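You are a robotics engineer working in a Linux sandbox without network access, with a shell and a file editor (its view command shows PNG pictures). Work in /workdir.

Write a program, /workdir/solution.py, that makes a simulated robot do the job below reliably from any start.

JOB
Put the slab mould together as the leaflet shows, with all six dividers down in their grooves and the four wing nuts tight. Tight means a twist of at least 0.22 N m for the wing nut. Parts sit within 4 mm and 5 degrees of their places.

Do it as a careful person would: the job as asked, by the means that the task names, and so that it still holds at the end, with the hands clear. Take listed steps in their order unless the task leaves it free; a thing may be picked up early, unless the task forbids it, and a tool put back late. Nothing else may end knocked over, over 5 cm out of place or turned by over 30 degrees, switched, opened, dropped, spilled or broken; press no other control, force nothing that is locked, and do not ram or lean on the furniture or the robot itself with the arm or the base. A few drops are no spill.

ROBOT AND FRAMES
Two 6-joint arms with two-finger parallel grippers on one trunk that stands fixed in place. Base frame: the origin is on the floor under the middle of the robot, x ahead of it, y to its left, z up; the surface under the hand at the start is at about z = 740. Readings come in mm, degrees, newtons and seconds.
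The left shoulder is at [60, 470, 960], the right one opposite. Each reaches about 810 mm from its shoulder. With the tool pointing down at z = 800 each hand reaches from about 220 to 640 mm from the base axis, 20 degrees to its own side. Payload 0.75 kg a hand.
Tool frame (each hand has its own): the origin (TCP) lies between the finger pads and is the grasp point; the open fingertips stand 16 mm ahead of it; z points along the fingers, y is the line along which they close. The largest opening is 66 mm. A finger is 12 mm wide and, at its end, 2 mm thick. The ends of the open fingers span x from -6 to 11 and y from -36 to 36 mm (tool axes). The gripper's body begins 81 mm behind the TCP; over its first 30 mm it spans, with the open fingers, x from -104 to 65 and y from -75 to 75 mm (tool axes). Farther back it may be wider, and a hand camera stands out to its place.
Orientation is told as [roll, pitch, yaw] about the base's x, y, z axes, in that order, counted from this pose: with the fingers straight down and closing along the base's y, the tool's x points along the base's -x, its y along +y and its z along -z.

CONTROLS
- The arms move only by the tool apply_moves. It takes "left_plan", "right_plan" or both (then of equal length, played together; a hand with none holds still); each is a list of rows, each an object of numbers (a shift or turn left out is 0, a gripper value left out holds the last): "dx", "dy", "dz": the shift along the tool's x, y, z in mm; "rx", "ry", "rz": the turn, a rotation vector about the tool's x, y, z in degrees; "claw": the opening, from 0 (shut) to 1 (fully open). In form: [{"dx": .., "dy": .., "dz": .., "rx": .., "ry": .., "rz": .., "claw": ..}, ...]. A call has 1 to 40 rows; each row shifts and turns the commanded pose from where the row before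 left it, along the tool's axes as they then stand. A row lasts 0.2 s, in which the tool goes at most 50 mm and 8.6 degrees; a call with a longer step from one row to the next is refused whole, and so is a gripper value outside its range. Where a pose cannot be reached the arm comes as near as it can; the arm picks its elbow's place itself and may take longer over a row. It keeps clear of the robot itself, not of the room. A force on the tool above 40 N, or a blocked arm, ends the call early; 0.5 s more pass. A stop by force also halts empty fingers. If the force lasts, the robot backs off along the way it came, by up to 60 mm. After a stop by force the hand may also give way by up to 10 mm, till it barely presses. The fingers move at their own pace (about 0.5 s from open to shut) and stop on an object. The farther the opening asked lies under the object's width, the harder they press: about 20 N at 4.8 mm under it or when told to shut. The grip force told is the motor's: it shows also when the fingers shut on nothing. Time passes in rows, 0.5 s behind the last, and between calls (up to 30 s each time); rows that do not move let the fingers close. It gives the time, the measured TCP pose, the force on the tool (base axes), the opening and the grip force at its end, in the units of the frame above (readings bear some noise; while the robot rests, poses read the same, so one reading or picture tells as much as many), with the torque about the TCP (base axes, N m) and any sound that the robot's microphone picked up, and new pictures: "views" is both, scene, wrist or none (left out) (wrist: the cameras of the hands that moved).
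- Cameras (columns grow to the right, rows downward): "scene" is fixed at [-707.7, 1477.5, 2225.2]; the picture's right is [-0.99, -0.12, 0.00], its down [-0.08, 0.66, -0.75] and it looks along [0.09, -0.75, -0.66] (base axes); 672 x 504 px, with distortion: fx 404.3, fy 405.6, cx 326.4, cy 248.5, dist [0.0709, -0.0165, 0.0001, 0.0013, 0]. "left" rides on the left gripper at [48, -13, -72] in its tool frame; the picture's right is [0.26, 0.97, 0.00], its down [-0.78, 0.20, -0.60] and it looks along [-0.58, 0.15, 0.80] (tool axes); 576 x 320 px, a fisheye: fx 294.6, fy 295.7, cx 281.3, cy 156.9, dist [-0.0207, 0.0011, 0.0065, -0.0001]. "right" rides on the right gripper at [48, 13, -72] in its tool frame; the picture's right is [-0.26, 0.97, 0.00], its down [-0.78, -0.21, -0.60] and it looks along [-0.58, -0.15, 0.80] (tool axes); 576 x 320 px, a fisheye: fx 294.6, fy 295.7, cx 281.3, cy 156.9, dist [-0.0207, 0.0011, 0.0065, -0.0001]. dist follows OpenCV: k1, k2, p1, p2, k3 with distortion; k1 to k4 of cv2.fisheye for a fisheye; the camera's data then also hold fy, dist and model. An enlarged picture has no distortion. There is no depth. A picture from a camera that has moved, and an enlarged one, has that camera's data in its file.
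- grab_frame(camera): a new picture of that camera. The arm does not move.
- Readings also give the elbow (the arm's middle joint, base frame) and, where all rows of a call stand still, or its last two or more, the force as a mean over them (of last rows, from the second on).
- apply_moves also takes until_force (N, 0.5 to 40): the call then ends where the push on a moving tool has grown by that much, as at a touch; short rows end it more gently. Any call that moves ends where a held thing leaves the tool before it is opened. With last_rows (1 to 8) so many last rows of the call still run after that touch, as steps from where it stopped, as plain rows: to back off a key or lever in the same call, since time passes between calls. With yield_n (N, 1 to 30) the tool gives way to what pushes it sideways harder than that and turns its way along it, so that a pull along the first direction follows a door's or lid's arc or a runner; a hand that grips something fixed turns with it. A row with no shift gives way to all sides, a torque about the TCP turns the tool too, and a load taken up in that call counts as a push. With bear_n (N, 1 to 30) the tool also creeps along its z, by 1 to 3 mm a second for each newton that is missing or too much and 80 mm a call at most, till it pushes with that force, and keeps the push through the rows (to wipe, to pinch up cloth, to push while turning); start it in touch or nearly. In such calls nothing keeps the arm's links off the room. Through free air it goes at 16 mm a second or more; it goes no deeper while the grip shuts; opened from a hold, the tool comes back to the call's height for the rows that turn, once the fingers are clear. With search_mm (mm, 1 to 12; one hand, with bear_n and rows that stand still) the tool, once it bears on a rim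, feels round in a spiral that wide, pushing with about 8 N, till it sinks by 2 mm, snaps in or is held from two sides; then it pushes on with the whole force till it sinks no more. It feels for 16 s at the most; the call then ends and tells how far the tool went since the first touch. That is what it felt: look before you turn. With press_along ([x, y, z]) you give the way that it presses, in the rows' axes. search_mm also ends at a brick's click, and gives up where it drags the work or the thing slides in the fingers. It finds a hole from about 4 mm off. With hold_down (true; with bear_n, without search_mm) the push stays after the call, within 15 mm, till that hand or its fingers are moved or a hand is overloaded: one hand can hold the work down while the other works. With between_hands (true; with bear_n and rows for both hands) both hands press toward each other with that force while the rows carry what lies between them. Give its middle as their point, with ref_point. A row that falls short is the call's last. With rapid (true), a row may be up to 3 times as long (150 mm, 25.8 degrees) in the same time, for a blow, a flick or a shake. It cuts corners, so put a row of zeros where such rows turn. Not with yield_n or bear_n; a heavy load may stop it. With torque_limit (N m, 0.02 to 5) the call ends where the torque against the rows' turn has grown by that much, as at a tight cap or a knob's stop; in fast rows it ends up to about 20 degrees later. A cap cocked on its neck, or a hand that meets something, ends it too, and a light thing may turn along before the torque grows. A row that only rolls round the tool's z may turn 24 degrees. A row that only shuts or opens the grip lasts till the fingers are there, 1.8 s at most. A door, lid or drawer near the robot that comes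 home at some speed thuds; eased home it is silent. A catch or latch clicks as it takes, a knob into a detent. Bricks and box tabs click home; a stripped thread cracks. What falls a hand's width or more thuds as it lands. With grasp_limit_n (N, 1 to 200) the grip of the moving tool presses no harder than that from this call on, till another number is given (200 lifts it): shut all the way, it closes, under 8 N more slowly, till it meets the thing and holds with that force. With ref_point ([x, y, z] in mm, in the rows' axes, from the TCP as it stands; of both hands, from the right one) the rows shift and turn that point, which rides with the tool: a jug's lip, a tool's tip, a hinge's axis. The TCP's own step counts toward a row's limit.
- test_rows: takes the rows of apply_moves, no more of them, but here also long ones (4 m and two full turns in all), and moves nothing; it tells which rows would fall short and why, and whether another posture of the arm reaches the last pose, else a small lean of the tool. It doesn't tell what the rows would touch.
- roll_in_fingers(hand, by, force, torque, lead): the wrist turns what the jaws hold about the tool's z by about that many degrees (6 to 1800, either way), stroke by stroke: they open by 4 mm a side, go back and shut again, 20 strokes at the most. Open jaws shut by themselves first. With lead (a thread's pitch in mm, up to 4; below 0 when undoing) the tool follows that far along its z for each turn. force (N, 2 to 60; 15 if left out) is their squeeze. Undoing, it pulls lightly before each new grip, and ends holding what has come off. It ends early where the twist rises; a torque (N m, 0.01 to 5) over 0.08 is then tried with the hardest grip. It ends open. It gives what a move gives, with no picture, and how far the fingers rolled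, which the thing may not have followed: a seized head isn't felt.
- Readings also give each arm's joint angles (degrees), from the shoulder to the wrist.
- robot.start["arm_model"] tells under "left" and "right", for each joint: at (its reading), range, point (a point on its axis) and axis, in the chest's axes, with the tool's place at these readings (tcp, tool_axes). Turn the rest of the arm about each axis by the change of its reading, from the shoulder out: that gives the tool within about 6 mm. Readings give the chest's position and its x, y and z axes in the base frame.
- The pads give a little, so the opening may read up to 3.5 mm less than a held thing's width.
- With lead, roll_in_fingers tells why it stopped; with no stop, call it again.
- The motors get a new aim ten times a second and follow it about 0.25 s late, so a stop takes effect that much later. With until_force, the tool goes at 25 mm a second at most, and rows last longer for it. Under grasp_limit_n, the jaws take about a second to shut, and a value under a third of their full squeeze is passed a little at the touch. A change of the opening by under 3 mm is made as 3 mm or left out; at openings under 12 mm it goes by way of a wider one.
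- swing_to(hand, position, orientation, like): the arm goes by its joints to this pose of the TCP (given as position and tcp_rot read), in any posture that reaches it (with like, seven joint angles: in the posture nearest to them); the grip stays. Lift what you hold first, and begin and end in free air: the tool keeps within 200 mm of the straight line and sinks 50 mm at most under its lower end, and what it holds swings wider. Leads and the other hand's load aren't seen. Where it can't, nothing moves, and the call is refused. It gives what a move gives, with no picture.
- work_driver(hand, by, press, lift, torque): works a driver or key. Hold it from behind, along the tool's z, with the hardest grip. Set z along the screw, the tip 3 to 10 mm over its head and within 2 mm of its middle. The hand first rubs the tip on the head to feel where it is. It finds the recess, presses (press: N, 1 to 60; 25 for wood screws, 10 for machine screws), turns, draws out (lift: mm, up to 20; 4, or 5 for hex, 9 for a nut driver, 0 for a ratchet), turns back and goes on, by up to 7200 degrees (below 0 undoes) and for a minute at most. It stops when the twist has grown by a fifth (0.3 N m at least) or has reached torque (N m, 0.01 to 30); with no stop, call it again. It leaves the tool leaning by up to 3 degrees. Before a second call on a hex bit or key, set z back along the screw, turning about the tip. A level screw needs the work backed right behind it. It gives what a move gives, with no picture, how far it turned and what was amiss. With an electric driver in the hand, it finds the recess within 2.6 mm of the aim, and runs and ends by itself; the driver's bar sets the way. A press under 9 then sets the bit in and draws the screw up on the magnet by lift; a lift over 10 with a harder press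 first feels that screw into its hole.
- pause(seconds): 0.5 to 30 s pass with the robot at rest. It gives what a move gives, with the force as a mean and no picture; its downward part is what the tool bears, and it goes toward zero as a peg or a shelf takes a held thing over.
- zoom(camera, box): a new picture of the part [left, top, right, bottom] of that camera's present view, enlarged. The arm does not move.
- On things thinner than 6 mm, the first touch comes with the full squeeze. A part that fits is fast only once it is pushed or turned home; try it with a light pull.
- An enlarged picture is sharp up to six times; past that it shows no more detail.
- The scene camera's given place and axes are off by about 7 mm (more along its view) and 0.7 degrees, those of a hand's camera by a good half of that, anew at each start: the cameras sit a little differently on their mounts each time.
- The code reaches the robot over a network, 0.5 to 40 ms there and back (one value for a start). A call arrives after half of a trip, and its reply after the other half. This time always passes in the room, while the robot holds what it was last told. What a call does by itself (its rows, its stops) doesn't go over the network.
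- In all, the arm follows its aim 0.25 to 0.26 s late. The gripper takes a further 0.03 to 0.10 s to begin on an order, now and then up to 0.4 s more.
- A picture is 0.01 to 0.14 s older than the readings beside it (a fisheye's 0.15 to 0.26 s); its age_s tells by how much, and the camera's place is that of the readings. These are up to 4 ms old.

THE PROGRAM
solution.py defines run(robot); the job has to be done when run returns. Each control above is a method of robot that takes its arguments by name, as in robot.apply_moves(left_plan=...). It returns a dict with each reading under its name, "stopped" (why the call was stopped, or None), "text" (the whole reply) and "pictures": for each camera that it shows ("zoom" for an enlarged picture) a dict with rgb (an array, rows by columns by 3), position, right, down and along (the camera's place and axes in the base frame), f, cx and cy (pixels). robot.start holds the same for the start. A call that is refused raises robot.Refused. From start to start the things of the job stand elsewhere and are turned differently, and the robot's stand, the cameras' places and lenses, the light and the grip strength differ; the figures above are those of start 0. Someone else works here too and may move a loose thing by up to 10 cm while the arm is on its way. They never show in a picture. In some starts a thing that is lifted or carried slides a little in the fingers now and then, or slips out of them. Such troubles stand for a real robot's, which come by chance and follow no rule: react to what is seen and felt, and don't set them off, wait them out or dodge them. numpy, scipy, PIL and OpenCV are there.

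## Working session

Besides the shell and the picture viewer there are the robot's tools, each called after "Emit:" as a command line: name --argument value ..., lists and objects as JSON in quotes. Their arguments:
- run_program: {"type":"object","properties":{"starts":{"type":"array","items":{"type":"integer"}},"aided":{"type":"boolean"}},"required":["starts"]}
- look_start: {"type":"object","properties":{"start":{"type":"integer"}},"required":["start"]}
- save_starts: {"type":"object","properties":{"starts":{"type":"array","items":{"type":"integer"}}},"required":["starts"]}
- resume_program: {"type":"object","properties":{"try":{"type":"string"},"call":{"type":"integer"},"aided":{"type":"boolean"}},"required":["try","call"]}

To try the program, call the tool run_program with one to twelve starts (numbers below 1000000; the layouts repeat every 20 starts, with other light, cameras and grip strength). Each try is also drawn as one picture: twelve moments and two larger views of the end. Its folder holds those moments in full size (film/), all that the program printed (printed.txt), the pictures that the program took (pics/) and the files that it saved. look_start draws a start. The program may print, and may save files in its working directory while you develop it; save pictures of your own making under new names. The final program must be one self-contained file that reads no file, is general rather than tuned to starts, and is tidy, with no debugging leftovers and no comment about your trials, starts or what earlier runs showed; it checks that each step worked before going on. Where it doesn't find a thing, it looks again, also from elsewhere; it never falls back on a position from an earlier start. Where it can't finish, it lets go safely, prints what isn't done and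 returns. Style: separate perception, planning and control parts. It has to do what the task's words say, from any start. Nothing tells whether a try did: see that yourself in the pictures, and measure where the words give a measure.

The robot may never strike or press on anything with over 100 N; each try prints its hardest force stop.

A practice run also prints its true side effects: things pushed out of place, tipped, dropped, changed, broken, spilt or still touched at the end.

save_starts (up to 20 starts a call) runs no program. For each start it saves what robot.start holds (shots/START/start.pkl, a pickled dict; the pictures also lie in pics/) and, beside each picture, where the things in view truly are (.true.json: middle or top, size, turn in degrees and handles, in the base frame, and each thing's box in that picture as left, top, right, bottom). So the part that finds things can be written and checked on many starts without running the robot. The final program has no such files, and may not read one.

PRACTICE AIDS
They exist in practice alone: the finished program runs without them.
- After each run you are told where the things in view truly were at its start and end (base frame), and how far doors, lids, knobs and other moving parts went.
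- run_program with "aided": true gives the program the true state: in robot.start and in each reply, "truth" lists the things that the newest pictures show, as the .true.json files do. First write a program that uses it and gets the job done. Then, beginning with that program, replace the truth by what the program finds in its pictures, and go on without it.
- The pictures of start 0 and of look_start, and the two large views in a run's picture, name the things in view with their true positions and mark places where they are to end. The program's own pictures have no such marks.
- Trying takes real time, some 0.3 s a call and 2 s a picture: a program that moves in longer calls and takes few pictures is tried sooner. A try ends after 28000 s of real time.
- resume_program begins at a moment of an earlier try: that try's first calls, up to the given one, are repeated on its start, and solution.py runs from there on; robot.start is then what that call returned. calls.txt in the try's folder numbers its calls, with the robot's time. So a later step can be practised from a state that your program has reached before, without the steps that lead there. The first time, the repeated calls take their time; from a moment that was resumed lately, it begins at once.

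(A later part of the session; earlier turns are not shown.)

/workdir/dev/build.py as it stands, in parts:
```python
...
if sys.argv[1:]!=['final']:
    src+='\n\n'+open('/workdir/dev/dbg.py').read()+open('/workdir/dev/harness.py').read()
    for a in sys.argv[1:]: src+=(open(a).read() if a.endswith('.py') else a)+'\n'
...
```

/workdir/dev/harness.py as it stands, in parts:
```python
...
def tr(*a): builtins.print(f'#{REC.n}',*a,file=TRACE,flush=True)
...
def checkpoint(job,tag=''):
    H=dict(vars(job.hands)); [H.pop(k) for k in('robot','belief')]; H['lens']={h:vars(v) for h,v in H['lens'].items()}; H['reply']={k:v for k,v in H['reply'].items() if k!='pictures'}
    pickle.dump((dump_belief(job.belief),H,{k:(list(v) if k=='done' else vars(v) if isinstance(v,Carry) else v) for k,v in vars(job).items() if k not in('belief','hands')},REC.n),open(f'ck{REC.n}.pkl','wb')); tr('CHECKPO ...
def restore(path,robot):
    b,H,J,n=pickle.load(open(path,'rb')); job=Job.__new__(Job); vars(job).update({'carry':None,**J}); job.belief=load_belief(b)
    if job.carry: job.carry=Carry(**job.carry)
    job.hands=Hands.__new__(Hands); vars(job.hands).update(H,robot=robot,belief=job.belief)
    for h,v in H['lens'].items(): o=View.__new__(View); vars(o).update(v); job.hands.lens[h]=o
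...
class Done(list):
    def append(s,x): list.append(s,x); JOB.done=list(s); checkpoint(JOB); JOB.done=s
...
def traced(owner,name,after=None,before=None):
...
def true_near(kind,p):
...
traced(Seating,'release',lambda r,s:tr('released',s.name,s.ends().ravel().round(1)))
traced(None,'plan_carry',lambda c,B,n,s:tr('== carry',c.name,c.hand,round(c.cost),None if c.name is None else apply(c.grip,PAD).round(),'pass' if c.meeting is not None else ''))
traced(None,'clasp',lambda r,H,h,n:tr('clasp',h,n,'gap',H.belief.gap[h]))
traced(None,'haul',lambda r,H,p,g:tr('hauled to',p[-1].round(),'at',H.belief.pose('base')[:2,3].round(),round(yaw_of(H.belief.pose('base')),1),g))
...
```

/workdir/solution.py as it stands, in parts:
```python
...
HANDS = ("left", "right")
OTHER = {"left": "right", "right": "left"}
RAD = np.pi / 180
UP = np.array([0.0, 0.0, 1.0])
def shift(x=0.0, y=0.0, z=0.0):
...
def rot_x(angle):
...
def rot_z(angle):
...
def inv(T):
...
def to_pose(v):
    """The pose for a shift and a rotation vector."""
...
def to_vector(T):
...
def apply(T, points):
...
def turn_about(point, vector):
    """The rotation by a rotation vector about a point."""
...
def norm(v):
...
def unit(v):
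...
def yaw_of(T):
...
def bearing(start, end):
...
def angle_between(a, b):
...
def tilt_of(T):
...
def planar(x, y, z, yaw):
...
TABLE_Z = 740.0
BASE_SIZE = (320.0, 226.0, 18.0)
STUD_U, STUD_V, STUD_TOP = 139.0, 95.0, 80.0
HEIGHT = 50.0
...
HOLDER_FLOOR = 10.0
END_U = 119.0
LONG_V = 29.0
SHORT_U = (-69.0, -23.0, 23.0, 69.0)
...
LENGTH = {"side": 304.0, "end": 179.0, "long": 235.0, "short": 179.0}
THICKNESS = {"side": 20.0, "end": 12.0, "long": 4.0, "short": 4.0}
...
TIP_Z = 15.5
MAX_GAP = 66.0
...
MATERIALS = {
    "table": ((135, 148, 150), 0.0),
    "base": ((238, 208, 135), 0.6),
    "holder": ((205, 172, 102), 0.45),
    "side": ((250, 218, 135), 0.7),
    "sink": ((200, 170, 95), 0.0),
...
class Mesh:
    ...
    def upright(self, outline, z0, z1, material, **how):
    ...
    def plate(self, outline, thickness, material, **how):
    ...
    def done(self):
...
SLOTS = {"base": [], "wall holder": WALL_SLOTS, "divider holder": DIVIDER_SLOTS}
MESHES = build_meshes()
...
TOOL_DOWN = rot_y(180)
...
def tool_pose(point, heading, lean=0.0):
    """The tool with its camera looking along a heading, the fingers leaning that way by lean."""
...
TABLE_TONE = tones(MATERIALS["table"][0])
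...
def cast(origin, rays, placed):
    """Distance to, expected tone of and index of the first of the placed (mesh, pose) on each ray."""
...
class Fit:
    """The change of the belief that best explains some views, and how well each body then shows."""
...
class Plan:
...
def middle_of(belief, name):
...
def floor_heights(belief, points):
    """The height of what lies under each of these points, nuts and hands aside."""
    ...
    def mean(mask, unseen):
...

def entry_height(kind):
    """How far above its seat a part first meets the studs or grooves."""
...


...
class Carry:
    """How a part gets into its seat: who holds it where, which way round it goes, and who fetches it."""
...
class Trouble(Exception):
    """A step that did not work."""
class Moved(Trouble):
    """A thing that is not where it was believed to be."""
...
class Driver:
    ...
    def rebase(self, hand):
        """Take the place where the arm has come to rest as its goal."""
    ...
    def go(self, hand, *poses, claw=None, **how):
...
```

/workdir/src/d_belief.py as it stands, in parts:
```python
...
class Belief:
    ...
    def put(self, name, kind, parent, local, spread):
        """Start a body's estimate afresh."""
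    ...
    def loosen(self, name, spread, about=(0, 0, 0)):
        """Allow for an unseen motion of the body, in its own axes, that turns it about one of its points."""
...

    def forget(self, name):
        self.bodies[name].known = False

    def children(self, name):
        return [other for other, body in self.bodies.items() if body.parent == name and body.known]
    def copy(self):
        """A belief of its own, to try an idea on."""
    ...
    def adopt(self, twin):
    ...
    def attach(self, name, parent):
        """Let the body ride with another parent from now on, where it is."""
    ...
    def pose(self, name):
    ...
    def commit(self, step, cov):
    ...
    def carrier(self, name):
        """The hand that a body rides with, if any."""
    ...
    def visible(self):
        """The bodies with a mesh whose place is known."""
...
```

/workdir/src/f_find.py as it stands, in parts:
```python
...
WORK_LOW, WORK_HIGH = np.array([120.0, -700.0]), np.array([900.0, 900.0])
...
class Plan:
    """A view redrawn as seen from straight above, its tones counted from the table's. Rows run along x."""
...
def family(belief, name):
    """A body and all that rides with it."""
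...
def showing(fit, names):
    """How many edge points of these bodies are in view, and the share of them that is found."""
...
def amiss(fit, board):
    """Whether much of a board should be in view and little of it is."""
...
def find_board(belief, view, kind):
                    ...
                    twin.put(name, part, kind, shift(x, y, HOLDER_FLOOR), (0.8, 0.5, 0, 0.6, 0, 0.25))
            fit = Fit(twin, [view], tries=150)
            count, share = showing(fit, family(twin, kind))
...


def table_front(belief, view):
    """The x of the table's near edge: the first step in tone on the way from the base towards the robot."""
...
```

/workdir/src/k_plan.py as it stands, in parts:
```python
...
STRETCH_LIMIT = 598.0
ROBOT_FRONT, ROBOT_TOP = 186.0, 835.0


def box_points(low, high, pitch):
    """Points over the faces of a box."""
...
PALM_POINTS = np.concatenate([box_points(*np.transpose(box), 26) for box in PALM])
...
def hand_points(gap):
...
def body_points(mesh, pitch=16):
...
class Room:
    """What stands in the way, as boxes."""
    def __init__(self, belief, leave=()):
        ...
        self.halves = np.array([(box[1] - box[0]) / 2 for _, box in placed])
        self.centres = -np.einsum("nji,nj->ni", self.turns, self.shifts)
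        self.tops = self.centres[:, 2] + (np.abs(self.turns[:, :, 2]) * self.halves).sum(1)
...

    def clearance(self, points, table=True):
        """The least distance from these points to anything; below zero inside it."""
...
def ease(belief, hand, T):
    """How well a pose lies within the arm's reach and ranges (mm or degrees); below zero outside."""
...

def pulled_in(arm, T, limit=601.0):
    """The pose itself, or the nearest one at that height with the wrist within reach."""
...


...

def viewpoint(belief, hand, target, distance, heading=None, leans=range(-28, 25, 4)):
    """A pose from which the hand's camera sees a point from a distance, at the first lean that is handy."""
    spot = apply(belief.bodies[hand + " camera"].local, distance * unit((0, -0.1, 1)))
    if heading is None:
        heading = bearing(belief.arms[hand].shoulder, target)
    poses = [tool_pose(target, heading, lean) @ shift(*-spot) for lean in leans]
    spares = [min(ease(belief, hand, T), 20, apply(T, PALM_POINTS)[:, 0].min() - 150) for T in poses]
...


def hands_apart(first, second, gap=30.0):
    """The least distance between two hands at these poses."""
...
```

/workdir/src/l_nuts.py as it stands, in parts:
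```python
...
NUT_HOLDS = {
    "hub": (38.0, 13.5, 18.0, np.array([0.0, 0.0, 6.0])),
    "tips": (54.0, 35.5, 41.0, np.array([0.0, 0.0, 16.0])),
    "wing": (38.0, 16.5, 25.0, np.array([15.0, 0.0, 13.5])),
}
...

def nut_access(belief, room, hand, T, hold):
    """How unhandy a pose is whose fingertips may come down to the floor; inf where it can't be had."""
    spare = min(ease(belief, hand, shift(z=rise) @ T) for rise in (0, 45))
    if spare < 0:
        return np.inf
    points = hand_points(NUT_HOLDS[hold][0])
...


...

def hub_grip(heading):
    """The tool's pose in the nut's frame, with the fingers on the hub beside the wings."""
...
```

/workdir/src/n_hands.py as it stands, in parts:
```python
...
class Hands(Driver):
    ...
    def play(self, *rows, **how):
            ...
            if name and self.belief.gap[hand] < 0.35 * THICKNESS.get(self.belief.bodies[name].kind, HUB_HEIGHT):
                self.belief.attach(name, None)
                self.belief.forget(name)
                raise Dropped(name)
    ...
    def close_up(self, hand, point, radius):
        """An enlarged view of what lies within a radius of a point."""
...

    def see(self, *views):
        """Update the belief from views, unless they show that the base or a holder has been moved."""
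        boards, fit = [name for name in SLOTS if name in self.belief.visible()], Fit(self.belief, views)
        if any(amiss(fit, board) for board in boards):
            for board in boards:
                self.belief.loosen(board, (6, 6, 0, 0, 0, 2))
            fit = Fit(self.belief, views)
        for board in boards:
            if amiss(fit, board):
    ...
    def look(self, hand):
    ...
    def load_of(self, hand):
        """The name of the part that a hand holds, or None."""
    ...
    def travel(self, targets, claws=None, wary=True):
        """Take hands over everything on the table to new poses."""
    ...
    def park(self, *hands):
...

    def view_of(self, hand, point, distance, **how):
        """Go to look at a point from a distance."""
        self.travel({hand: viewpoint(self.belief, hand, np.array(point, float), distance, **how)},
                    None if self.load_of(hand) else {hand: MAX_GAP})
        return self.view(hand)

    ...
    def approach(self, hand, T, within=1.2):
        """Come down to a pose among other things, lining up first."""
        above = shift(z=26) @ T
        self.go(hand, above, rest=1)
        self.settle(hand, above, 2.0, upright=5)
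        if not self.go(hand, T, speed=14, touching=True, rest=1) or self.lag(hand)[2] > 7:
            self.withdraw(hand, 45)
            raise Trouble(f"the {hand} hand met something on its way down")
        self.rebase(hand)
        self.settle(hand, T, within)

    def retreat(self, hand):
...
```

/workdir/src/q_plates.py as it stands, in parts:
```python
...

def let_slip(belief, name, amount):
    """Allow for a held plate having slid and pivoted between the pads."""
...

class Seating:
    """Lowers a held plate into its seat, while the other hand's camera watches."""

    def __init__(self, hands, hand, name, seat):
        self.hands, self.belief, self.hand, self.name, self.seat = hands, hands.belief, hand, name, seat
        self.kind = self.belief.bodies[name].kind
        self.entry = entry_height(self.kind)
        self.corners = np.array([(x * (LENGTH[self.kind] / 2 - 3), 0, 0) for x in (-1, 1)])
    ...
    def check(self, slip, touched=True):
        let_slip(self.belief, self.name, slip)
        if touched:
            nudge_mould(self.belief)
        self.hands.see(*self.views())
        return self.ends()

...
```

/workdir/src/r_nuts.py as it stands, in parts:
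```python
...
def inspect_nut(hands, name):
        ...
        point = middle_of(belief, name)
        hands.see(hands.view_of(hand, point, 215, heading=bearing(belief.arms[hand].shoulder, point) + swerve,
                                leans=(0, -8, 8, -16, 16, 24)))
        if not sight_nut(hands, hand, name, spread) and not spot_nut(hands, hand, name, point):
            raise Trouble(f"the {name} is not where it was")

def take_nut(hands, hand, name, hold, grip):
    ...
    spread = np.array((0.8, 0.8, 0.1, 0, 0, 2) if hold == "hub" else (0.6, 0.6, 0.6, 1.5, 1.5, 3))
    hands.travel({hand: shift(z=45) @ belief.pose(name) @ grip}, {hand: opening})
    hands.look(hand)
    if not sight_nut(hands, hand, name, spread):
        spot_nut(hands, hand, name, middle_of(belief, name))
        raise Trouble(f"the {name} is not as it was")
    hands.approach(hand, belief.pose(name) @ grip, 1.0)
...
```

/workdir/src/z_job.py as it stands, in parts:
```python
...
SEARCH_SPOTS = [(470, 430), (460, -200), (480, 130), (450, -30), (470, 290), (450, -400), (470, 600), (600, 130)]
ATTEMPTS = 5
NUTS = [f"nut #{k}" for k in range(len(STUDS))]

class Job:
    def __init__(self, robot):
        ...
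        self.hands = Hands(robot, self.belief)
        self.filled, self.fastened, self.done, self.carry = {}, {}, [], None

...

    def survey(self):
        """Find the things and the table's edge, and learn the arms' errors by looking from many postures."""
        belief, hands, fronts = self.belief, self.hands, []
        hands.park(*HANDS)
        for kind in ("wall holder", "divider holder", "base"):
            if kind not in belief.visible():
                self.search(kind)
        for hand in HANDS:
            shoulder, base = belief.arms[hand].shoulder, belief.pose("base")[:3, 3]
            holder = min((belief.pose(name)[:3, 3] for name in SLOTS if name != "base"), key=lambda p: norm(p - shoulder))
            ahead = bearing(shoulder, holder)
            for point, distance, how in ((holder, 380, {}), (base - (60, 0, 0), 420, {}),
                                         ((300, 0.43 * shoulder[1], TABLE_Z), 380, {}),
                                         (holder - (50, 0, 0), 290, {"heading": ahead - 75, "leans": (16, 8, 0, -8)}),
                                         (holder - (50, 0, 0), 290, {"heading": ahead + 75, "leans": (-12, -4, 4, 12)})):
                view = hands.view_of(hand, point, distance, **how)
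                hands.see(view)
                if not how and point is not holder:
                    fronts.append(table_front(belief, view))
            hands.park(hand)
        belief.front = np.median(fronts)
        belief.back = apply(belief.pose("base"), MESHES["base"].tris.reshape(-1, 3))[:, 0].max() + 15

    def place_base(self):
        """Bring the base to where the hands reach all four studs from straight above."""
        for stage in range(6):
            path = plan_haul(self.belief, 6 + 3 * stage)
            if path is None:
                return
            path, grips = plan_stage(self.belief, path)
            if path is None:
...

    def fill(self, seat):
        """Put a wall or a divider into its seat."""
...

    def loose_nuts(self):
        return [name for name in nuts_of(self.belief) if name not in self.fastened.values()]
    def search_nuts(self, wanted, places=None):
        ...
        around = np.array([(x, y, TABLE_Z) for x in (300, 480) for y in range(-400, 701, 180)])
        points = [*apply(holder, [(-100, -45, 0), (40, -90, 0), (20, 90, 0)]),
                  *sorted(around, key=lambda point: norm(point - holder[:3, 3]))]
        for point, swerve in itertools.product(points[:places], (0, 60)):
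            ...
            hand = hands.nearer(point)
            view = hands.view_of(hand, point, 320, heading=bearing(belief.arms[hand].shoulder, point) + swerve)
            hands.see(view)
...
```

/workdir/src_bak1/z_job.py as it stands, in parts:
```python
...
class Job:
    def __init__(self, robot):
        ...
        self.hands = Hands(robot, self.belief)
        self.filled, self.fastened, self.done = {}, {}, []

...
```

```bash
cd /workdir; cat > src/l_grips.py <<'E'
# ----------------------------------------------------------------------------
# Planning: where the walls and dividers go and how they are held
# ----------------------------------------------------------------------------

PAD = np.array([3.0, 0.0, 11.0])
OPENING = {"side": 38.0, "end": 30.0, "long": 22.0, "short": 22.0}
GRIP_DEPTH = {"side": 19.0, "end": 15.0, "long": 13.0, "short": 13.0}
SEATING_PLACES = {"side": (0, 8, 16), "end": (0, 12, 30, 45), "long": (0, 8, 42, 50), "short": (0, 12, 46)}
PASSING_COST, HAND_SPACING = 30.0, 16.0
FACES, EDGES = 1, 2

# Each seat: the kind of part, its pose on the base, and the seats whose grooves hold it.
SIDES, ENDS = ("side -", "side +"), ("end -", "end +")
SEATS = {
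    "side -": ("side", planar(0, -STUD_V, BASE_SIZE[2], 0), ()),
    "side +": ("side", planar(0, STUD_V, BASE_SIZE[2], 180), ()),
    "end -": ("end", planar(-END_U, 0, BASE_SIZE[2], -90), SIDES),
    "end +": ("end", planar(END_U, 0, BASE_SIZE[2], 90), SIDES),
    **{f"long {k}": ("long", planar(0, v, BASE_SIZE[2], 0), ENDS) for k, v in enumerate((-LONG_V, LONG_V))},
    **{f"short {k}": ("short", planar(u, 0, BASE_SIZE[2], 90), SIDES) for k, u in enumerate(SHORT_U)},
}


def cheapest(options):
    return min(options, key=lambda option: option[0], default=(np.inf, None))


def ranked(options):
    """The options of finite cost, the cheapest first."""
    return sorted((option for option in options if option[0] < np.inf), key=lambda option: option[0])


def seat_pose(belief, seat, filled):
    """A seat in the world, following the grooves of the walls as they really stand."""
    kind, local, walls = SEATS[seat]
    base = belief.pose("base")
    if not walls:
        return base @ local
    misses = []
    for wall in walls:
        nominal = SEATS[wall][1]
        groove = apply(nominal, ((inv(nominal) @ local)[0, 3], 0, HEIGHT))
        misses.append(apply(inv(base @ local) @ belief.pose(filled[wall]) @ inv(nominal), groove))
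    middle, span = (misses[0] + misses[1]) / 2, misses[1] - misses[0]
    return base @ local @ planar(middle[0], middle[1], 0, np.arctan(span[1] / span[0]) / RAD)


def seat_turns(kind):
    """A divider fits either way round."""
    return (np.eye(4), rot_z(180)) if kind in ("long", "short") else (np.eye(4),)


def entry_height(kind):
    """How far above its seat a part first meets the studs or grooves."""
    return STUD_TOP - BASE_SIZE[2] if kind == "side" else HEIGHT


def plate_grip(kind, along, heading, lean, depth=None):
    """The tool's pose in the part's frame, with the pads on its faces."""
    return tool_pose((along, 0, HEIGHT - (depth or GRIP_DEPTH[kind])), heading, lean) @ shift(*-PAD)


def pinched(grip):
    """The axis of a part along which a grip closes: FACES or EDGES."""
    return FACES if abs(grip[FACES, 1]) > 0.7 else EDGES


def opening_for(kind, grip):
    return OPENING[kind] if pinched(grip) == FACES else MAX_GAP - 1


def seating_grips(kind):
    """Grips (strain, pose in the part's frame) to seat a part with, the mildest first."""
    places = {sign * x for x in SEATING_PLACES[kind] for sign in (-1, 1)}
    return ranked((0.4 * abs(lean) + 0.012 * lean ** 2 + 0.3 * abs(along) + 0.01 * along ** 2,
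                   plate_grip(kind, along, heading, lean))
                  for along, heading, lean in itertools.product(sorted(places), (0, 180), range(-32, 37, 4)))


def outward_grips(kind, along, leans, depth=None):
    """Grips (strain, pose) towards either end of a part and leaning that way."""
    return [(0.4 * lean, plate_grip(kind, side * along, heading, lean * side * (1 if heading else -1), depth))
            for lean in leans for side in (-1, 1) for heading in (0, 180)]


def passing_grips(kind):
    """Grips that leave room for the other hand."""
    return outward_grips(kind, {"side": 60, "end": 72, "long": 92, "short": 76}[kind], range(8, 45, 4))


def salvage_grips(kind):
    """Grips on a fallen part: across its edges, or on its faces from an end."""
    places = {"side": (0, 35, 50), "end": (0, 15, 50), "long": (0, 46, 92), "short": (0, 12, 50, 70)}[kind]
    for along, face, heading, lean, beyond in itertools.product(
            {sign * x for x in places for sign in (-1, 1)}, (-90, 90), (0, 180), range(-24, 25, 12), (6.0, 1.3)):
        flat = shift(along, 0, HEIGHT / 2) @ rot_x(face)
        yield (20 + 0.3 * abs(along) + 0.4 * abs(lean) - 2 * beyond,
               flat @ tool_pose((0, 0, -beyond), heading, lean) @ shift(-PAD[0], 0, -TIP_Z))
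    if kind != "side":
        for depth, aside in itertools.product((13, 22, 31), (0, -4, 4)):
            for strain, grip in outward_grips(kind, LENGTH[kind] / 2 - 7, range(40, 81, 10), depth):
                yield 30 + strain + abs(aside), shift(y=aside) @ grip


def access(belief, room, hand, T, gap, rises, least=2.5):
    """How unhandy it is to work at a pose and at these heights above it; inf where it can't be done."""
    spare = np.inf
    for rise in rises:
        spare = min(spare, ease(belief, hand, raised(T, rise)))
        if spare < least - 2.5:
            return np.inf
    clear = room.clearance(apply(T, hand_points(gap)))
    return np.inf if clear < least else 0.7 * max(22 - spare, 0) + 2 * max(6 - clear, 0)


def floor_access(belief, room, hand, T, gap):
    """The same for a pose whose fingertips may come down to the floor."""
    spare = min(ease(belief, hand, raised(T, rise)) for rise in (0, 45))
    if spare < 0:
        return np.inf
    points = hand_points(gap)
    z, points = points[:, 2], apply(T, points)
    tips, fingers, palm = (room.clearance(points[part]) for part in (z > 5, (z < 5) & (z > -60), z < -60))
    if tips < -0.8 or fingers < 1.0 or palm < 5:
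        return np.inf
    return 0.7 * max(22 - spare, 0) + 1.2 * max(16 - palm, 0)


def seating_cost(belief, room, hand, kind, seat, grip, least=2.5):
    """The cost of seating a part with a grip, and the better way round for it."""
    rises = (0, entry_height(kind) + 14)
    return cheapest((access(belief, room, hand, seat @ turn @ grip, THICKNESS[kind] + 10, rises, least), turn)
                    for turn in seat_turns(kind))


def seating_turn(belief, name, seat):
    """The way round in which a part can be seated as it is held; None if it needs another grip."""
    kind, grip = belief.bodies[name].kind, inv(belief.bodies[name].local)
    if pinched(grip) == FACES and abs(apply(grip, PAD)[0]) < max(SEATING_PLACES[kind]) + 14:
        cost, turn = seating_cost(belief, Room(belief), belief.carrier(name), kind, seat, grip, -2.5)
        return turn if cost < np.inf else None


def seating_holds(belief, room, kind, seat):
    """Holds (cost, hand, grip) with which a part can be seated."""
    return ranked((strain + seating_cost(belief, room, hand, kind, seat, grip)[0], hand, grip)
                  for (strain, grip), hand in itertools.product(seating_grips(kind), HANDS))


def meeting_place(belief, kind, grips):
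    """A pose in the air for a part at which both hands reach their grips on it, or None."""
    both = grips["left"] + grips["right"]
    level = rot_x(-np.arctan2(both[1, 2], -both[2, 2]) / RAD) @ shift(*-both[:3, 3] / 2)
    yaw = 90 - bearing(*(apply(level @ grips[hand], (0, 0, -100)) for hand in ("right", "left")))
    points = np.concatenate([body_points(MESHES[kind], 400), *(apply(grip, PALM_POINTS) for grip in grips.values())])
    options = [(0, None)]
    for x, y, turn, pitch in itertools.product((300, 340), (0, -40, 40), range(-45, 46, 15), (0, -12, 12)):
        T = planar(x, y, 0, turn) @ rot_x(pitch) @ rot_z(yaw) @ level
        T = shift(z=TABLE_Z + STUD_TOP + 30 - apply(T, points)[:, 2].min()) @ T
        spare = min(ease(belief, hand, raised(T @ grip, rise)) for hand, grip in grips.items() for rise in (0, 55))
        options.append((0.03 * abs(turn) + 0.2 * abs(pitch) - min(spare, 30), T))
    return cheapest(options)[1]


def plan_pass(belief, kind, holds, seatings, limit=np.inf):
    """The best (cost, one of the holds, the other hand's grip, the meeting place) for handing a part over.

    Where the other hand can't seat the part, it takes it in such a way that it can hand it back.
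    """
    takings = [hold for hand in HANDS for hold in [hold for hold in seatings if hold[1] == hand][:60]]
    takings += [(200 + strain, hand, grip) for strain, grip in passing_grips(kind) for hand in HANDS]
    pairs = ranked((PASSING_COST + hold[0] + cost, hold, grip) for hold in holds[:80]
                   for cost, hand, grip in takings if hand != hold[1])
    for cost, hold, grip in pairs:
        if cost >= limit:
            break
        giver, held = hold[1:3]
        if all(hands_apart(held, shift(z=rise) @ grip) > HAND_SPACING for rise in (0, 25, 55)):
            meeting = meeting_place(belief, kind, {giver: held, OTHER[giver]: grip})
            if meeting is not None:
                return cost, hold, grip, meeting
    return np.inf, None, None, None


def plan_fetch(belief, names, seat):
    """The best (hand, grip, part) to take for a seat, to seat it straight away or by way of the other hand."""
    kind, rooms = belief.bodies[names[0]].kind, {name: Room(belief, [name]) for name in names}
    seatings = seating_holds(belief, Room(belief, names), kind, seat)

    def taking(name, hand, grip):
        T = belief.pose(name) @ grip
        if tilt_of(T @ TOOL_DOWN) > 75:
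            return np.inf
        if pinched(grip) == EDGES:
            return floor_access(belief, rooms[name], hand, T, opening_for(kind, grip))
        return access(belief, rooms[name], hand, T, OPENING[kind], (0, 45))

    best = (np.inf, None)
    for (cost, hand, grip), name in itertools.product(seatings, names):
        if cost < best[0]:
            best = cheapest([best, (cost + taking(name, hand, grip), hand, grip, name)])
    if best[0] > PASSING_COST:
        fallen = [name for name in names if belief.bodies[name].parent is None]
        grips = [(*grip, name) for grip in passing_grips(kind) for name in names]
        grips += [(*grip, name) for grip in salvage_grips(kind) for name in fallen]
        holds = ranked((strain + taking(name, hand, grip), hand, grip, name)
                       for strain, grip, name in grips for hand in HANDS)
        best = plan_pass(belief, kind, holds, seatings, best[0])[1] or best
    return best[1:] if best[0] < np.inf else None
E
cat > src/h_plates.py <<'E'
# ----------------------------------------------------------------------------
# Perception: finding a wall or a divider that has fallen
# ----------------------------------------------------------------------------

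PLATE_MIDDLE = np.array([0.0, 0.0, HEIGHT / 2])
FLIPS = [turn_about(PLATE_MIDDLE, vector) for vector in 180 * np.eye(4, 3, -1)]


def rendered(belief, plan, eye):
    """The tones that the known things should have in a plan drawn from an eye, and their heights."""
    rays = unit(plan.points[plan.valid] - eye)
    depth, tone, _ = cast(eye, rays, [(belief.bodies[name].mesh, belief.pose(name)) for name in belief.visible()])
    tones, heights = np.zeros_like(plan.tones), np.full(plan.valid.shape, TABLE_Z, np.float32)
    tones[plan.valid], heights[plan.valid] = tone - TABLE_TONE, np.maximum(eye[2] + depth * rays[:, 2], TABLE_Z)
    return tones, heights


class Clues:
    """What a view shows that the known things don't explain: edges, and the colour of a kind of plate."""

    def __init__(self, belief, view, kind):
        plan = Plan(belief, view, TABLE_Z + 20, 2.0)
        self.eye, self.origin, self.pitch = belief.pose(view.camera)[:3, 3], plan.points[0, 0], plan.pitch
        expected, heights = rendered(belief, plan, self.eye)
        steps = norm(np.concatenate(np.gradient(np.dstack([expected, heights / 60]), axis=(0, 1)), -1))
        fresh = ~ndimage.binary_dilation((steps > 0.05) | ~plan.valid, iterations=1)
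        gx, gy = np.gradient(plan.tones, axis=(0, 1))
        xx, yy, xy = (gx * gx).sum(-1), (gy * gy).sum(-1), (gx * gy).sum(-1)
        edges = np.dstack([yy - xx, -2 * xy]) * (fresh / (xx + yy + 0.04 ** 2))[..., None]
        colour, shade = MATERIALS[kind]
        own = tones(colour) - TABLE_TONE - (shade / 3, 0, 0)
        unknown, unlike = (norm((plan.tones - tone) / (0.45, 0.1, 0.13)) for tone in (expected, own))
        colour = np.clip(np.minimum(unknown, 2.5) - unlike, -1, 1) * plan.valid
        self.maps = np.dstack([cv2.GaussianBlur(np.float32(np.dstack([edges, colour])), (0, 0), 1.5), heights])

    def read(self, points):
        """The places of points in the plan, and the maps there; nothing where known things hide them."""
        rays = points - np.float32(self.eye)
        flat = rays[..., :2] * (np.float32(self.origin[2] - self.eye[2]) / rays[..., 2:])
        flat = (flat + np.float32(self.eye - self.origin)[:2]) / np.float32(self.pitch)
        maps = cv2.remap(self.maps, np.ascontiguousarray(flat[..., ::-1]), None, cv2.INTER_LINEAR)
        return flat, maps[..., :3] * (points[..., 2:] > maps[..., 3:] - 4)

    def score(self, kind, poses):
        """How well a plate shows in each of these poses of its middle."""
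        half, total = np.array([LENGTH[kind], THICKNESS[kind], HEIGHT]) / 2, 0
        eye = np.einsum("nji,nj->ni", poses[:, :3, :3], self.eye - poses[:, :3, 3]) / half
        for axis, count in ((0, 12), (2, 4)):
            for face, rim in itertools.product((-1, 1), repeat=2):
                line = np.tile([rim, face, rim], (count, 1)).astype(float)
                line[:, axis] = np.linspace(-0.9, 0.9, count)
                flat, maps = self.read(placed_points(poses, line * half))
                x, y = unit(flat[:, -1] - flat[:, 0]).T
                seen = (eye[:, 1] * face > 1) | (eye[:, 2 - axis] * rim > 1)
                total = total + seen * (maps[..., :2].sum(1) * np.c_[x * x - y * y, 2 * x * y]).sum(1) / 48
        inside = np.array(list(itertools.product(np.linspace(-0.93, 0.93, 12), [0], (-0.7, 0, 0.7))))
        return total + 0.5 * self.read(placed_points(poses, inside * half))[1][..., 2].mean(1)


def placed_points(poses, points):
    return np.float32(points) @ np.float32(poses[:, :3, :3]).transpose(0, 2, 1) + np.float32(poses[:, None, :3, 3])


def pose_stack(shifts, turns):
    poses = np.tile(np.eye(4), (len(shifts), 1, 1))
    poses[:, :3, :3], poses[:, :3, 3] = turns.as_matrix(), shifts
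    return poses


def fallen_poses(belief, kind, last, random, count=30000):
    """Chance poses of a plate's middle that rest on the known things around its last pose."""
    wide = np.where(random.random((count, 1)) < 0.3, 3.0, 1.0)
    x, y, yaw = (random.normal(size=(count, 3)) * wide * (30, 40, 14)).T
    roll = np.where(random.random(count) < 0.6, random.choice((-90, 0, 90), count), random.uniform(-110, 110, count))
    pitch = random.normal(size=count) * np.where(random.random(count) < 0.5, 0.1, 10)
    poses = planar(*apply(last, PLATE_MIDDLE)[:2], 0, yaw_of(last)) @ pose_stack(
        np.c_[x, y, 0 * x], Rotation.from_euler("xyz", np.c_[roll, pitch, yaw], degrees=True))
    grid = np.stack(np.meshgrid(*(np.arange(a, b, 3.0) for a, b in zip(WORK_LOW, WORK_HIGH)), [TABLE_Z], indexing="ij"), -1)
    floor = floor_heights(belief, grid.reshape(-1, 3)).reshape(grid.shape[:2])
    points = placed_points(poses, box_points(MESHES[kind].low, MESHES[kind].high, 26) - PLATE_MIDDLE)
    cells = np.clip((points[..., :2] - WORK_LOW) / 3 + 0.5, 0, np.subtract(floor.shape, 1)).astype(int)
    poses[:, 2, 3] = (floor[cells[..., 0], cells[..., 1]] - points[..., 2]).max(1)
    return poses


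def plate_guesses(belief, name, clues, places):
    """Poses (score, pose) of a lost plate that suit the clues, the best first. places: where it may stand upright."""
    kind, last, random = belief.bodies[name].kind, belief.pose(name), np.random.default_rng(len(clues))

    def score(poses):
        return sum(clue.score(kind, poses) for clue in clues) / len(clues)

    standing = np.array([T @ shift(along, 0, HEIGHT / 2) for T in places for along in range(-90, 91, 10)])
    poses = np.concatenate([standing, fallen_poses(belief, kind, last, random)])
    poses = poses[np.argsort(-score(poses))[:120]]
    for width in np.geomspace(1.5, 0.2, 14):
        steps = random.normal(size=(24 * len(poses), 6)) * width * (8, 3, 3, 8, 2, 2)
        steps *= random.random(steps.shape) < 0.6
        steps[::24] = 0
        trials = np.repeat(poses, 24, 0) @ pose_stack(steps[:, :3], Rotation.from_rotvec(steps[:, 3:], degrees=True))
        poses = trials[score(trials).reshape(-1, 24).argmax(1) + 24 * np.arange(len(poses))]
    guesses, scores = [], score(poses)
    for k in np.argsort(-scores):
        T = max((poses[k] @ shift(*-PLATE_MIDDLE) @ flip for flip in FLIPS), key=lambda T: (T * last)[:3, :3].sum())
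        if all(np.abs(to_vector(inv(T) @ other) / (25, 8, 8, 20, 6, 6)).max() > 1 for _, other in guesses):
            guesses.append((scores[k], T))
    return guesses


def find_plate(belief, view, name, clues, places):
    """Search for a lost plate: the best fit to the newest view, on a copy of the belief, or None."""
    trials = []
    for score, T in plate_guesses(belief, name, clues, places)[:3]:
        twin = belief.copy()
        twin.put(name, twin.bodies[name].kind, "base", inv(twin.pose("base")) @ T, np.zeros(6))
        twin.attach(name, None)
        twin.loosen(name, (5, 3, 3, 7, 2, 2), PLATE_MIDDLE)
        fit = Fit(twin, [view], [name])
        count, share = showing(fit, [name])
        if count > 20 and share > 0.4:
            trials.append((share + 3 * score, fit))
    return max(trials, key=lambda trial: trial[0], default=(0, None))[1]
E
python3 - <<'E'
def sub(f,a,b,n=1):
    s=open(f).read(); assert s.count(a)>=1,(f,a); open(f,'w').write(s.replace(a,b) if n==0 else s.replace(a,b,n))
f='src/l_nuts.py'
s=open(f).read()
i=s.index('def nut_access'); j=s.index('def hub_grip(')
s=s[:i]+'''def nut_access(belief, room, hand, T, hold):
    return floor_access(belief, room, hand, T, NUT_HOLDS[hold][0])


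'''+s[j:]
open(f,'w').write(s)
sub('src/k_plan.py','''def pulled_in(''','''def raised(T, rise):
    """A tool's pose drawn back upward, square to the line along which its fingers close."""
    return shift(*rise * unit(UP - T[2, 1] * T[:3, 1])) @ T


def pulled_in(''')
sub('src/d_belief.py','''    def forget(self, name):
        self.bodies[name].known = False''','''    def forget(self, name):
        """Count a body as lost; its pose stays the last one known."""
        self.attach(name, None)
        self.bodies[name].known = False''')
f='src/n_hands.py'
sub(f,'''                self.belief.attach(name, None)
''','')
sub(f,'''    def see(self, *views):
        """Update the belief from views, unless they show that the base or a holder has been moved."""
        boards, fit = [name for name in SLOTS if name in self.belief.visible()], Fit(self.belief, views)
        if any(amiss(fit, board) for board in boards):
            for board in boards:
                self.belief.loosen(board, (6, 6, 0, 0, 0, 2))
            fit = Fit(self.belief, views)
''','''    def see(self, *views, only=None):
        """Update the belief from views, unless they show that the base or a holder has been moved."""
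        boards = [name for name in SLOTS if name in self.belief.visible() and only in (None, name)]
        sought = only and [name for root in (only, *HANDS) for name in family(self.belief, root)]
        fit = Fit(self.belief, views, sought)
        if any(amiss(fit, board) for board in boards):
            for board in boards:
                self.belief.loosen(board, (6, 6, 0, 0, 0, 2))
            fit = Fit(self.belief, views, sought)
''')
sub(f,'''        above = shift(z=26) @ T
        self.go(hand, above, rest=1)
        self.settle(hand, above, 2.0, upright=5)
        if not self.go(hand, T, speed=14, touching=True, rest=1) or self.lag(hand)[2] > 7:
            self.withdraw(hand, 45)
            raise Trouble(f"the {hand} hand met something on its way down")
        self.rebase(hand)
        self.settle(hand, T, within)
''','''        above = raised(T, 26)
        self.go(hand, above, rest=1)
        self.settle(hand, above, 2.0, upright=5)
        for allowed in (7, 4):
            free = self.go(hand, T, speed=14, touching=True, rest=1)
            lag = self.lag(hand)[2]
            if free and lag < allowed:
                self.rebase(hand)
                return self.settle(hand, T, within)
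            if not free or lag > 13 or allowed < 7:
                break
            self.rebase(hand)
        self.go(hand, above, speed=14)
        raise Trouble(f"the {hand} hand met something on its way down")
''')
sub(f,'''    def view_of(self, hand, point, distance, **how):
        """Go to look at a point from a distance."""
        self.travel({hand: viewpoint(self.belief, hand, np.array(point, float), distance, **how)},
                    None if self.load_of(hand) else {hand: MAX_GAP})
''','''    def view_of(self, hand, point, distance, swerve=0, leans=STEEP):
        """Go to look at a point from a distance, heading this far off the line from the shoulder."""
        heading = bearing(self.belief.arms[hand].shoulder, point) + swerve
        self.travel({hand: viewpoint(self.belief, hand, point, distance, heading, leans)},
                    None if self.load_of(hand) else {hand: MAX_GAP})
''')
f='src/k_plan.py'
sub(f,'heading=None, leans=range(-28, 25, 4)):','heading, leans):')
sub(f,'''    if heading is None:
        heading = bearing(belief.arms[hand].shoulder, target)
''','')
sub(f,'''ROBOT_FRONT, ROBOT_TOP = 186.0, 835.0
''','''ROBOT_FRONT, ROBOT_TOP = 186.0, 835.0
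STEEP, SLANT = range(-28, 25, 4), (0, -8, 8, -16, 16, 24)
''')
sub('src/f_find.py','fit = Fit(twin, [view], tries=150)','fit = Fit(twin, [view], family(twin, kind), tries=150)')
f='src/r_nuts.py'
sub(f,'''        hands.see(hands.view_of(hand, point, 215, heading=bearing(belief.arms[hand].shoulder, point) + swerve,
                                leans=(0, -8, 8, -16, 16, 24)))
''','''        hands.see(hands.view_of(hand, point, 215, swerve, SLANT))
''')
sub(f,'hands.travel({hand: shift(z=45) @ belief.pose(name) @ grip}, {hand: opening})','hands.travel({hand: raised(belief.pose(name) @ grip, 45)}, {hand: opening})')
sub(f,'''        spot_nut(hands, hand, name, middle_of(belief, name))
        raise Trouble(f"the {name} is not as it was")''','''        spot_nut(hands, hand, name, middle_of(belief, name))
        raise Moved(name)''')
sub(f,'raise Trouble(f"the {name} is not where it was")','raise Moved(name)')
f='src/q_plates.py'
s=open(f).read()
i=s.index('def let_slip'); j=s.index('class Seating')
s=s[:i]+'''def loosen_held(belief, name, spread):
    """Allow for a held plate having moved about the pads; spread is given as for a grip on its faces."""
    grip = inv(belief.bodies[name].local)
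    order = range(6) if pinched(grip) == FACES else (0, 2, 1, 3, 5, 4)
    belief.loosen(name, np.take(spread, order), apply(grip, PAD))


def let_slip(belief, name, amount):
    """Allow for a held plate having slid and pivoted between the pads."""
    loosen_held(belief, name, (amount, 0.03, amount, 0.08, amount, 0.05))


def watch_held(hands, name, slip, *views):
    """Measure a held plate, allowing for a longer slide if it does not show after a short one."""
    for amount in (slip, 9.0):
        let_slip(hands.belief, name, amount)
        count, share = showing(hands.see(*views), [name])
        if share > 0.5 or count < 15:
            return


def clasp(hands, hand, name):
    """Shut the fingers on a plate. They set its plane; its place within that plane is as believed."""
    belief, body = hands.belief, hands.belief.bodies[name]
    opening, gap = belief.gap[hand], hands.grip(hand, 0)
    local = inv(belief.pose(hand)) @ belief.pose(name)
    axis = pinched(inv(local))
    if abs(gap + 0.8 - (body.mesh.high - body.mesh.low)[axis]) > 2.0:
        hands.grip(hand, opening)
        hands.go(hand, raised(belief.pose(hand), 40), speed=15)
        raise Trouble(f"the {hand} hand did not get hold of the {name}")
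    pad, normal = apply(inv(local), PAD), local[:3, axis] * np.sign(local[1, axis])
    pad[axis] = body.mesh.centre[axis]
    local = to_pose(np.r_[0, 0, 0, unit(np.cross(normal, (0, 1, 0))) * angle_between(normal, (0, 1, 0))]) @ local
    belief.put(name, body.kind, hand, shift(*PAD - apply(local, pad)) @ local, np.zeros(6))
    loosen_held(belief, name, (1.0, 0.25, 1.0, 0.4, 0.8, 0.3))


def inspect_plate(hands, name):
    """Measure a fallen plate from several sides, and tell which way round it lies. True if it shows."""
    belief, body = hands.belief, hands.belief.bodies[name]
    hand, votes, shares = hands.nearer(middle_of(belief, name)), np.array([6.0, 0, 0, 0]), []
    for swerve in (-65, 0, 65):
        belief.loosen(name, (1.5, 1, 1, 2, 0.5, 0.5), PLATE_MIDDLE)
        hands.see(hands.view_of(hand, middle_of(belief, name), 330, swerve, SLANT))
        view, sights = hands.close_up(hand, middle_of(belief, name), LENGTH[body.kind] / 2 + 15), []
        for flip in FLIPS:
            twin = belief.copy()
            twin.bodies[name].local = twin.bodies[name].local @ flip
            sights.append(showing(Fit(twin, [view], [name]), [name]))
        votes += [count * (share - 0.5) for count, share in sights]
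        shares.append(max(share for _, share in sights))
    T = inv(belief.pose("base")) @ belief.pose(name) @ FLIPS[votes.argmax()]
    belief.put(name, body.kind, "base", T, (1.5, 1, 1, 2, 0.5, 0.5))
    belief.attach(name, None)
    return np.median(shares) > 0.5


def take_plate(hands, hand, grip, name):
    belief, kind = hands.belief, hands.belief.bodies[name].kind
    hands.travel({hand: raised(belief.pose(name) @ grip, 45)}, {hand: opening_for(kind, grip)})
    count, share = showing(hands.look(hand), [name])
    if count > 25 and share < 0.25:
        belief.forget(name)
        raise Moved(name)
    hands.approach(hand, belief.pose(name) @ grip)
    hands.look(hand)
    hands.settle(hand, belief.pose(name) @ grip, 1.5, upright=1.5 if pinched(grip) == FACES else 0.8)
    try:
        clasp(hands, hand, name)
    except Trouble:
        belief.forget(name)
        raise
    hands.withdraw(hand, 32, speed=10)
    watch_held(hands, name, 1.0, hands.view(hand))


def pass_plate(hands, name, grip, meeting):
    """Hand a plate over in the air to the other hand."""
    belief, kind = hands.belief, hands.belief.bodies[name].kind
    giver = belief.carrier(name)
    taker, opening = OTHER[giver], opening_for(kind, inv(belief.bodies[name].local))
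    outward = shift(y=150 * np.sign(belief.arms[taker].shoulder[1]))
    hands.travel({giver: meeting @ inv(belief.bodies[name].local)})
    hands.travel({taker: outward @ raised(belief.pose(name) @ grip, 70)}, {taker: OPENING[kind] + 8}, wary=False)
    watch_held(hands, name, 2.0, hands.view(taker), hands.view(giver))
    hands.go(taker, raised(belief.pose(name) @ grip, 55), speed=20)
    watch_held(hands, name, 0.3, hands.view(taker), hands.view(giver))
    hands.approach(taker, belief.pose(name) @ grip)
    hands.look(taker)
    hands.settle(taker, belief.pose(name) @ grip, 1.2)
    clasp(hands, taker, name)
    hands.grip(giver, opening + 8, 3)
    away = belief.pose(giver) @ shift(z=-45)
    hands.go(giver, away, inv(outward) @ shift(z=30) @ away, speed=20)
    let_slip(belief, name, 1.0)


'''+s[j:]
open(f,'w').write(s)
sub(f,'''        let_slip(self.belief, self.name, slip)
        if touched:
            nudge_mould(self.belief)
        self.hands.see(*self.views())
''','''        if touched:
            nudge_mould(self.belief)
        watch_held(self.hands, self.name, slip, *self.views())
''')

f='src/z_job.py'
s=open(f).read()
i=s.index('    def survey'); j=s.index('    def place_base')
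s=s[:i]+'''    def survey(self):
        """Find the things and the table's edge, and learn the arms' errors by looking from many postures.

        Till the base has tied the two arms together, each heeds only its own holder: a divider is easily
        taken for its neighbour.
        """
        belief, hands, fronts = self.belief, self.hands, []
        hands.park(*HANDS)
        for kind in HOLDERS:
            if kind not in belief.visible():
                self.search(kind)
        for hand in HANDS:
            holder = min(HOLDERS, key=lambda name: norm(belief.pose(name)[:3, 3] - belief.arms[hand].shoulder))
            point = belief.pose(holder)[:3, 3] - (50, 0, 0)
            for how in ((380,), (290, -75, (16, 8, 0, -8)), (290, 75, (-12, -4, 4, 12))):
                hands.see(hands.view_of(hand, point, *how), only=holder)
            hands.park(hand)
        if "base" not in belief.visible():
            self.search("base")
        base = belief.pose("base")[:3, 3]
        for hand, only in ((hands.nearer(base), "base"), (OTHER[hands.nearer(base)], "base"), *zip(HANDS, [None] * 2)):
            point = base - (60, 0, 0) if only else (300, 0.43 * belief.arms[hand].shoulder[1], TABLE_Z)
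            view = hands.view_of(hand, point, 400)
            hands.see(view, only=only)
            fronts.append(table_front(belief, view))
            hands.park(hand)
        belief.front = np.median(fronts)
        belief.back = apply(belief.pose("base"), MESHES["base"].tris.reshape(-1, 3))[:, 0].max() + 15

'''+s[j:]
i=s.index('    def fill'); j=s.index('    def loose_nuts')
s=s[:i]+'''    def search_plate(self, name):
        """Find a wall or a divider that has fallen or been moved."""
        belief, hands, kind, clues = self.belief, self.hands, self.belief.bodies[name].kind, []
        last = np.r_[middle_of(belief, name)[:2], TABLE_Z + 20]
        for offset in ((0, 0, 0), (-100, 0, 0), (0, 130, 0), (0, -130, 0)):
            for how in ((-65, SLANT), (65, SLANT), (0, STEEP)):
                view = hands.view_of(hands.nearer(last + offset), last + offset, 390, *how)
                hands.see(view)
                clues.append(Clues(belief, view, kind))
            fit = find_plate(belief, view, name, clues, standing_places(belief, kind))
            if fit is not None:
                fit.commit()
                belief.adopt(fit.belief)
                if inspect_plate(hands, name):
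                    return
                belief.forget(name)
        raise Trouble(f"the {name} can't be found")

    def spare_plates(self, kind):
        """The parts of a kind that are not in a seat yet; lost ones are searched for first."""
        names = [name for name, body in self.belief.bodies.items()
                 if body.kind == kind and name not in self.filled.values()]
        for name in names:
            if not self.belief.bodies[name].known:
                self.search_plate(name)
        return names

    def fetch_plate(self, names, seat):
        """Take one of these parts for a seat; one that has fallen goes first."""
        fallen = [name for name in names if self.belief.bodies[name].parent not in HOLDERS]
        plan = fallen and plan_fetch(self.belief, fallen, seat) or plan_fetch(self.belief, names, seat)
        if plan is None:
            raise Trouble(f"no hand can take the {names[0]}")
        take_plate(self.hands, *plan)

    def hand_over(self, name, seat):
        belief, kind = self.belief, self.belief.bodies[name].kind
        hold = (0, belief.carrier(name), inv(belief.bodies[name].local))
        *_, grip, meeting = plan_pass(belief, kind, [hold], seating_holds(belief, Room(belief), kind, seat))
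        if grip is None:
            raise Trouble(f"the {name} can't be handed over")
        pass_plate(self.hands, name, grip, meeting)

    def fill(self, seat):
        """Put a wall or a divider into its seat."""
        belief = self.belief

        def place():
            return seat_pose(belief, seat, self.filled)

        for _ in range(4):
            names = self.spare_plates(SEATS[seat][0])
            name = next((name for name in names if belief.carrier(name) or is_seated(belief, name, place())), None)
            if name is None:
                self.fetch_plate(names, place())
            elif belief.carrier(name) is None:
                belief.attach(name, "base")
                self.filled[seat] = name
                return
            elif (turn := seating_turn(belief, name, place())) is None:
                self.hand_over(name, place())
            else:
                seating = Seating(self.hands, name, lambda: place() @ turn)
                seating.insert()
                seating.release()
                self.filled[seat] = name
                return
        raise Trouble("no grip serves to seat the part")

'''+s[j:]
open(f,'w').write(s)
sub(f,'ATTEMPTS = 5\n','HOLDERS = ("wall holder", "divider holder")\nATTEMPTS = 6\n')
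sub(f,'self.filled, self.fastened, self.done, self.carry = {}, {}, [], None','self.filled, self.fastened, self.done = {}, {}, []')
sub(f,'''        points = [*apply(holder, [(-100, -45, 0), (40, -90, 0), (20, 90, 0)]),
''','''        lost = [middle_of(belief, name) for name in NUTS if name in belief.bodies and not belief.bodies[name].known]
        points = [*(np.r_[point[:2], TABLE_Z] for point in lost),
                  *apply(holder, [(-100, -45, 0), (40, -90, 0), (20, 90, 0)]),
''')
sub(f,'view = hands.view_of(hand, point, 320, heading=bearing(belief.arms[hand].shoulder, point) + swerve)','view = hands.view_of(hand, point, 320, swerve)')
sub('src/q_plates.py','''    def __init__(self, hands, hand, name, seat):
        self.hands, self.belief, self.hand, self.name, self.seat = hands, hands.belief, hand, name, seat
        self.kind = self.belief.bodies[name].kind
''','''    def __init__(self, hands, name, seat):
        self.hands, self.belief, self.name, self.seat = hands, hands.belief, name, seat
        self.hand, self.kind = self.belief.carrier(name), self.belief.bodies[name].kind
''')
sub('src/l_grips.py','''def entry_height(''','''def is_seated(belief, name, seat):
    kind = belief.bodies[name].kind
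    corners = np.array([(x * LENGTH[kind] / 2, 0, z) for x in (-1, 1) for z in (0, HEIGHT)])
    return any(np.abs(apply(inv(seat @ turn) @ belief.pose(name), corners) - corners).max() < 3
               for turn in seat_turns(kind))


def standing_places(belief, kind):
    """The slots and the seats in which a kind of part can stand."""
    return ([belief.pose(holder) @ shift(x, y, HOLDER_FLOOR) for holder, slots in SLOTS.items() for _, x, y in slots]
            + [belief.pose("base") @ local for part, local, _ in SEATS.values() if part == kind])


def entry_height(''')
f='dev/harness.py'
sub(f,"(list(v) if k=='done' else vars(v) if isinstance(v,Carry) else v)","(list(v) if k=='done' else v)")
sub(f,"vars(job).update({'carry':None,**J})","vars(job).update(J)")
sub(f,"    if job.carry: job.carry=Carry(**job.carry)\n","")
s=open(f).read()
i=s.index("traced(None,'plan_carry'"); j=s.index("traced(None,'clasp'")
s=s[:i]+'''def _grip(g): return f"{apply(g,PAD).round()} {'faces' if pinched(g)==FACES else 'EDGES'} {g[:3,2].round(2)}"
def _plate(B,n):
    T=B.pose(n); return f"{n} {middle_of(B,n).round(1)} yaw {yaw_of(T):.0f} pitch {-np.arcsin(T[2,0])/RAD:.0f} roll {np.arctan2(T[2,1],T[2,2])/RAD:.0f} tilt {tilt_of(T):.0f} {true_near(B.bodies[n].kind,middle_of(B,n))}"
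traced(None,'take_plate',before=lambda H,h,g,n:tr('== carry',n,h,_grip(g),_plate(H.belief,n)))
traced(None,'pass_plate',before=lambda H,n,g,m:tr('pass',n,'held',_grip(inv(H.belief.bodies[n].local)),'to',_grip(g),m[:3,3].round()))
traced(None,'inspect_plate',lambda r,H,n:tr('inspected',r,_plate(H.belief,n)),lambda H,n:tr('found plate',_plate(H.belief,n)))
traced(Job,'search_plate',before=lambda j,n:tr('search plate',_plate(j.belief,n)))
'''+s[j:]
open(f,'w').write(s)
E
python3 dev/build.py && python3 -c "import os; os.chdir('/tmp'); import runpy; runpy.run_path('/workdir/solution.py')"
```

```text
3124 lines
```

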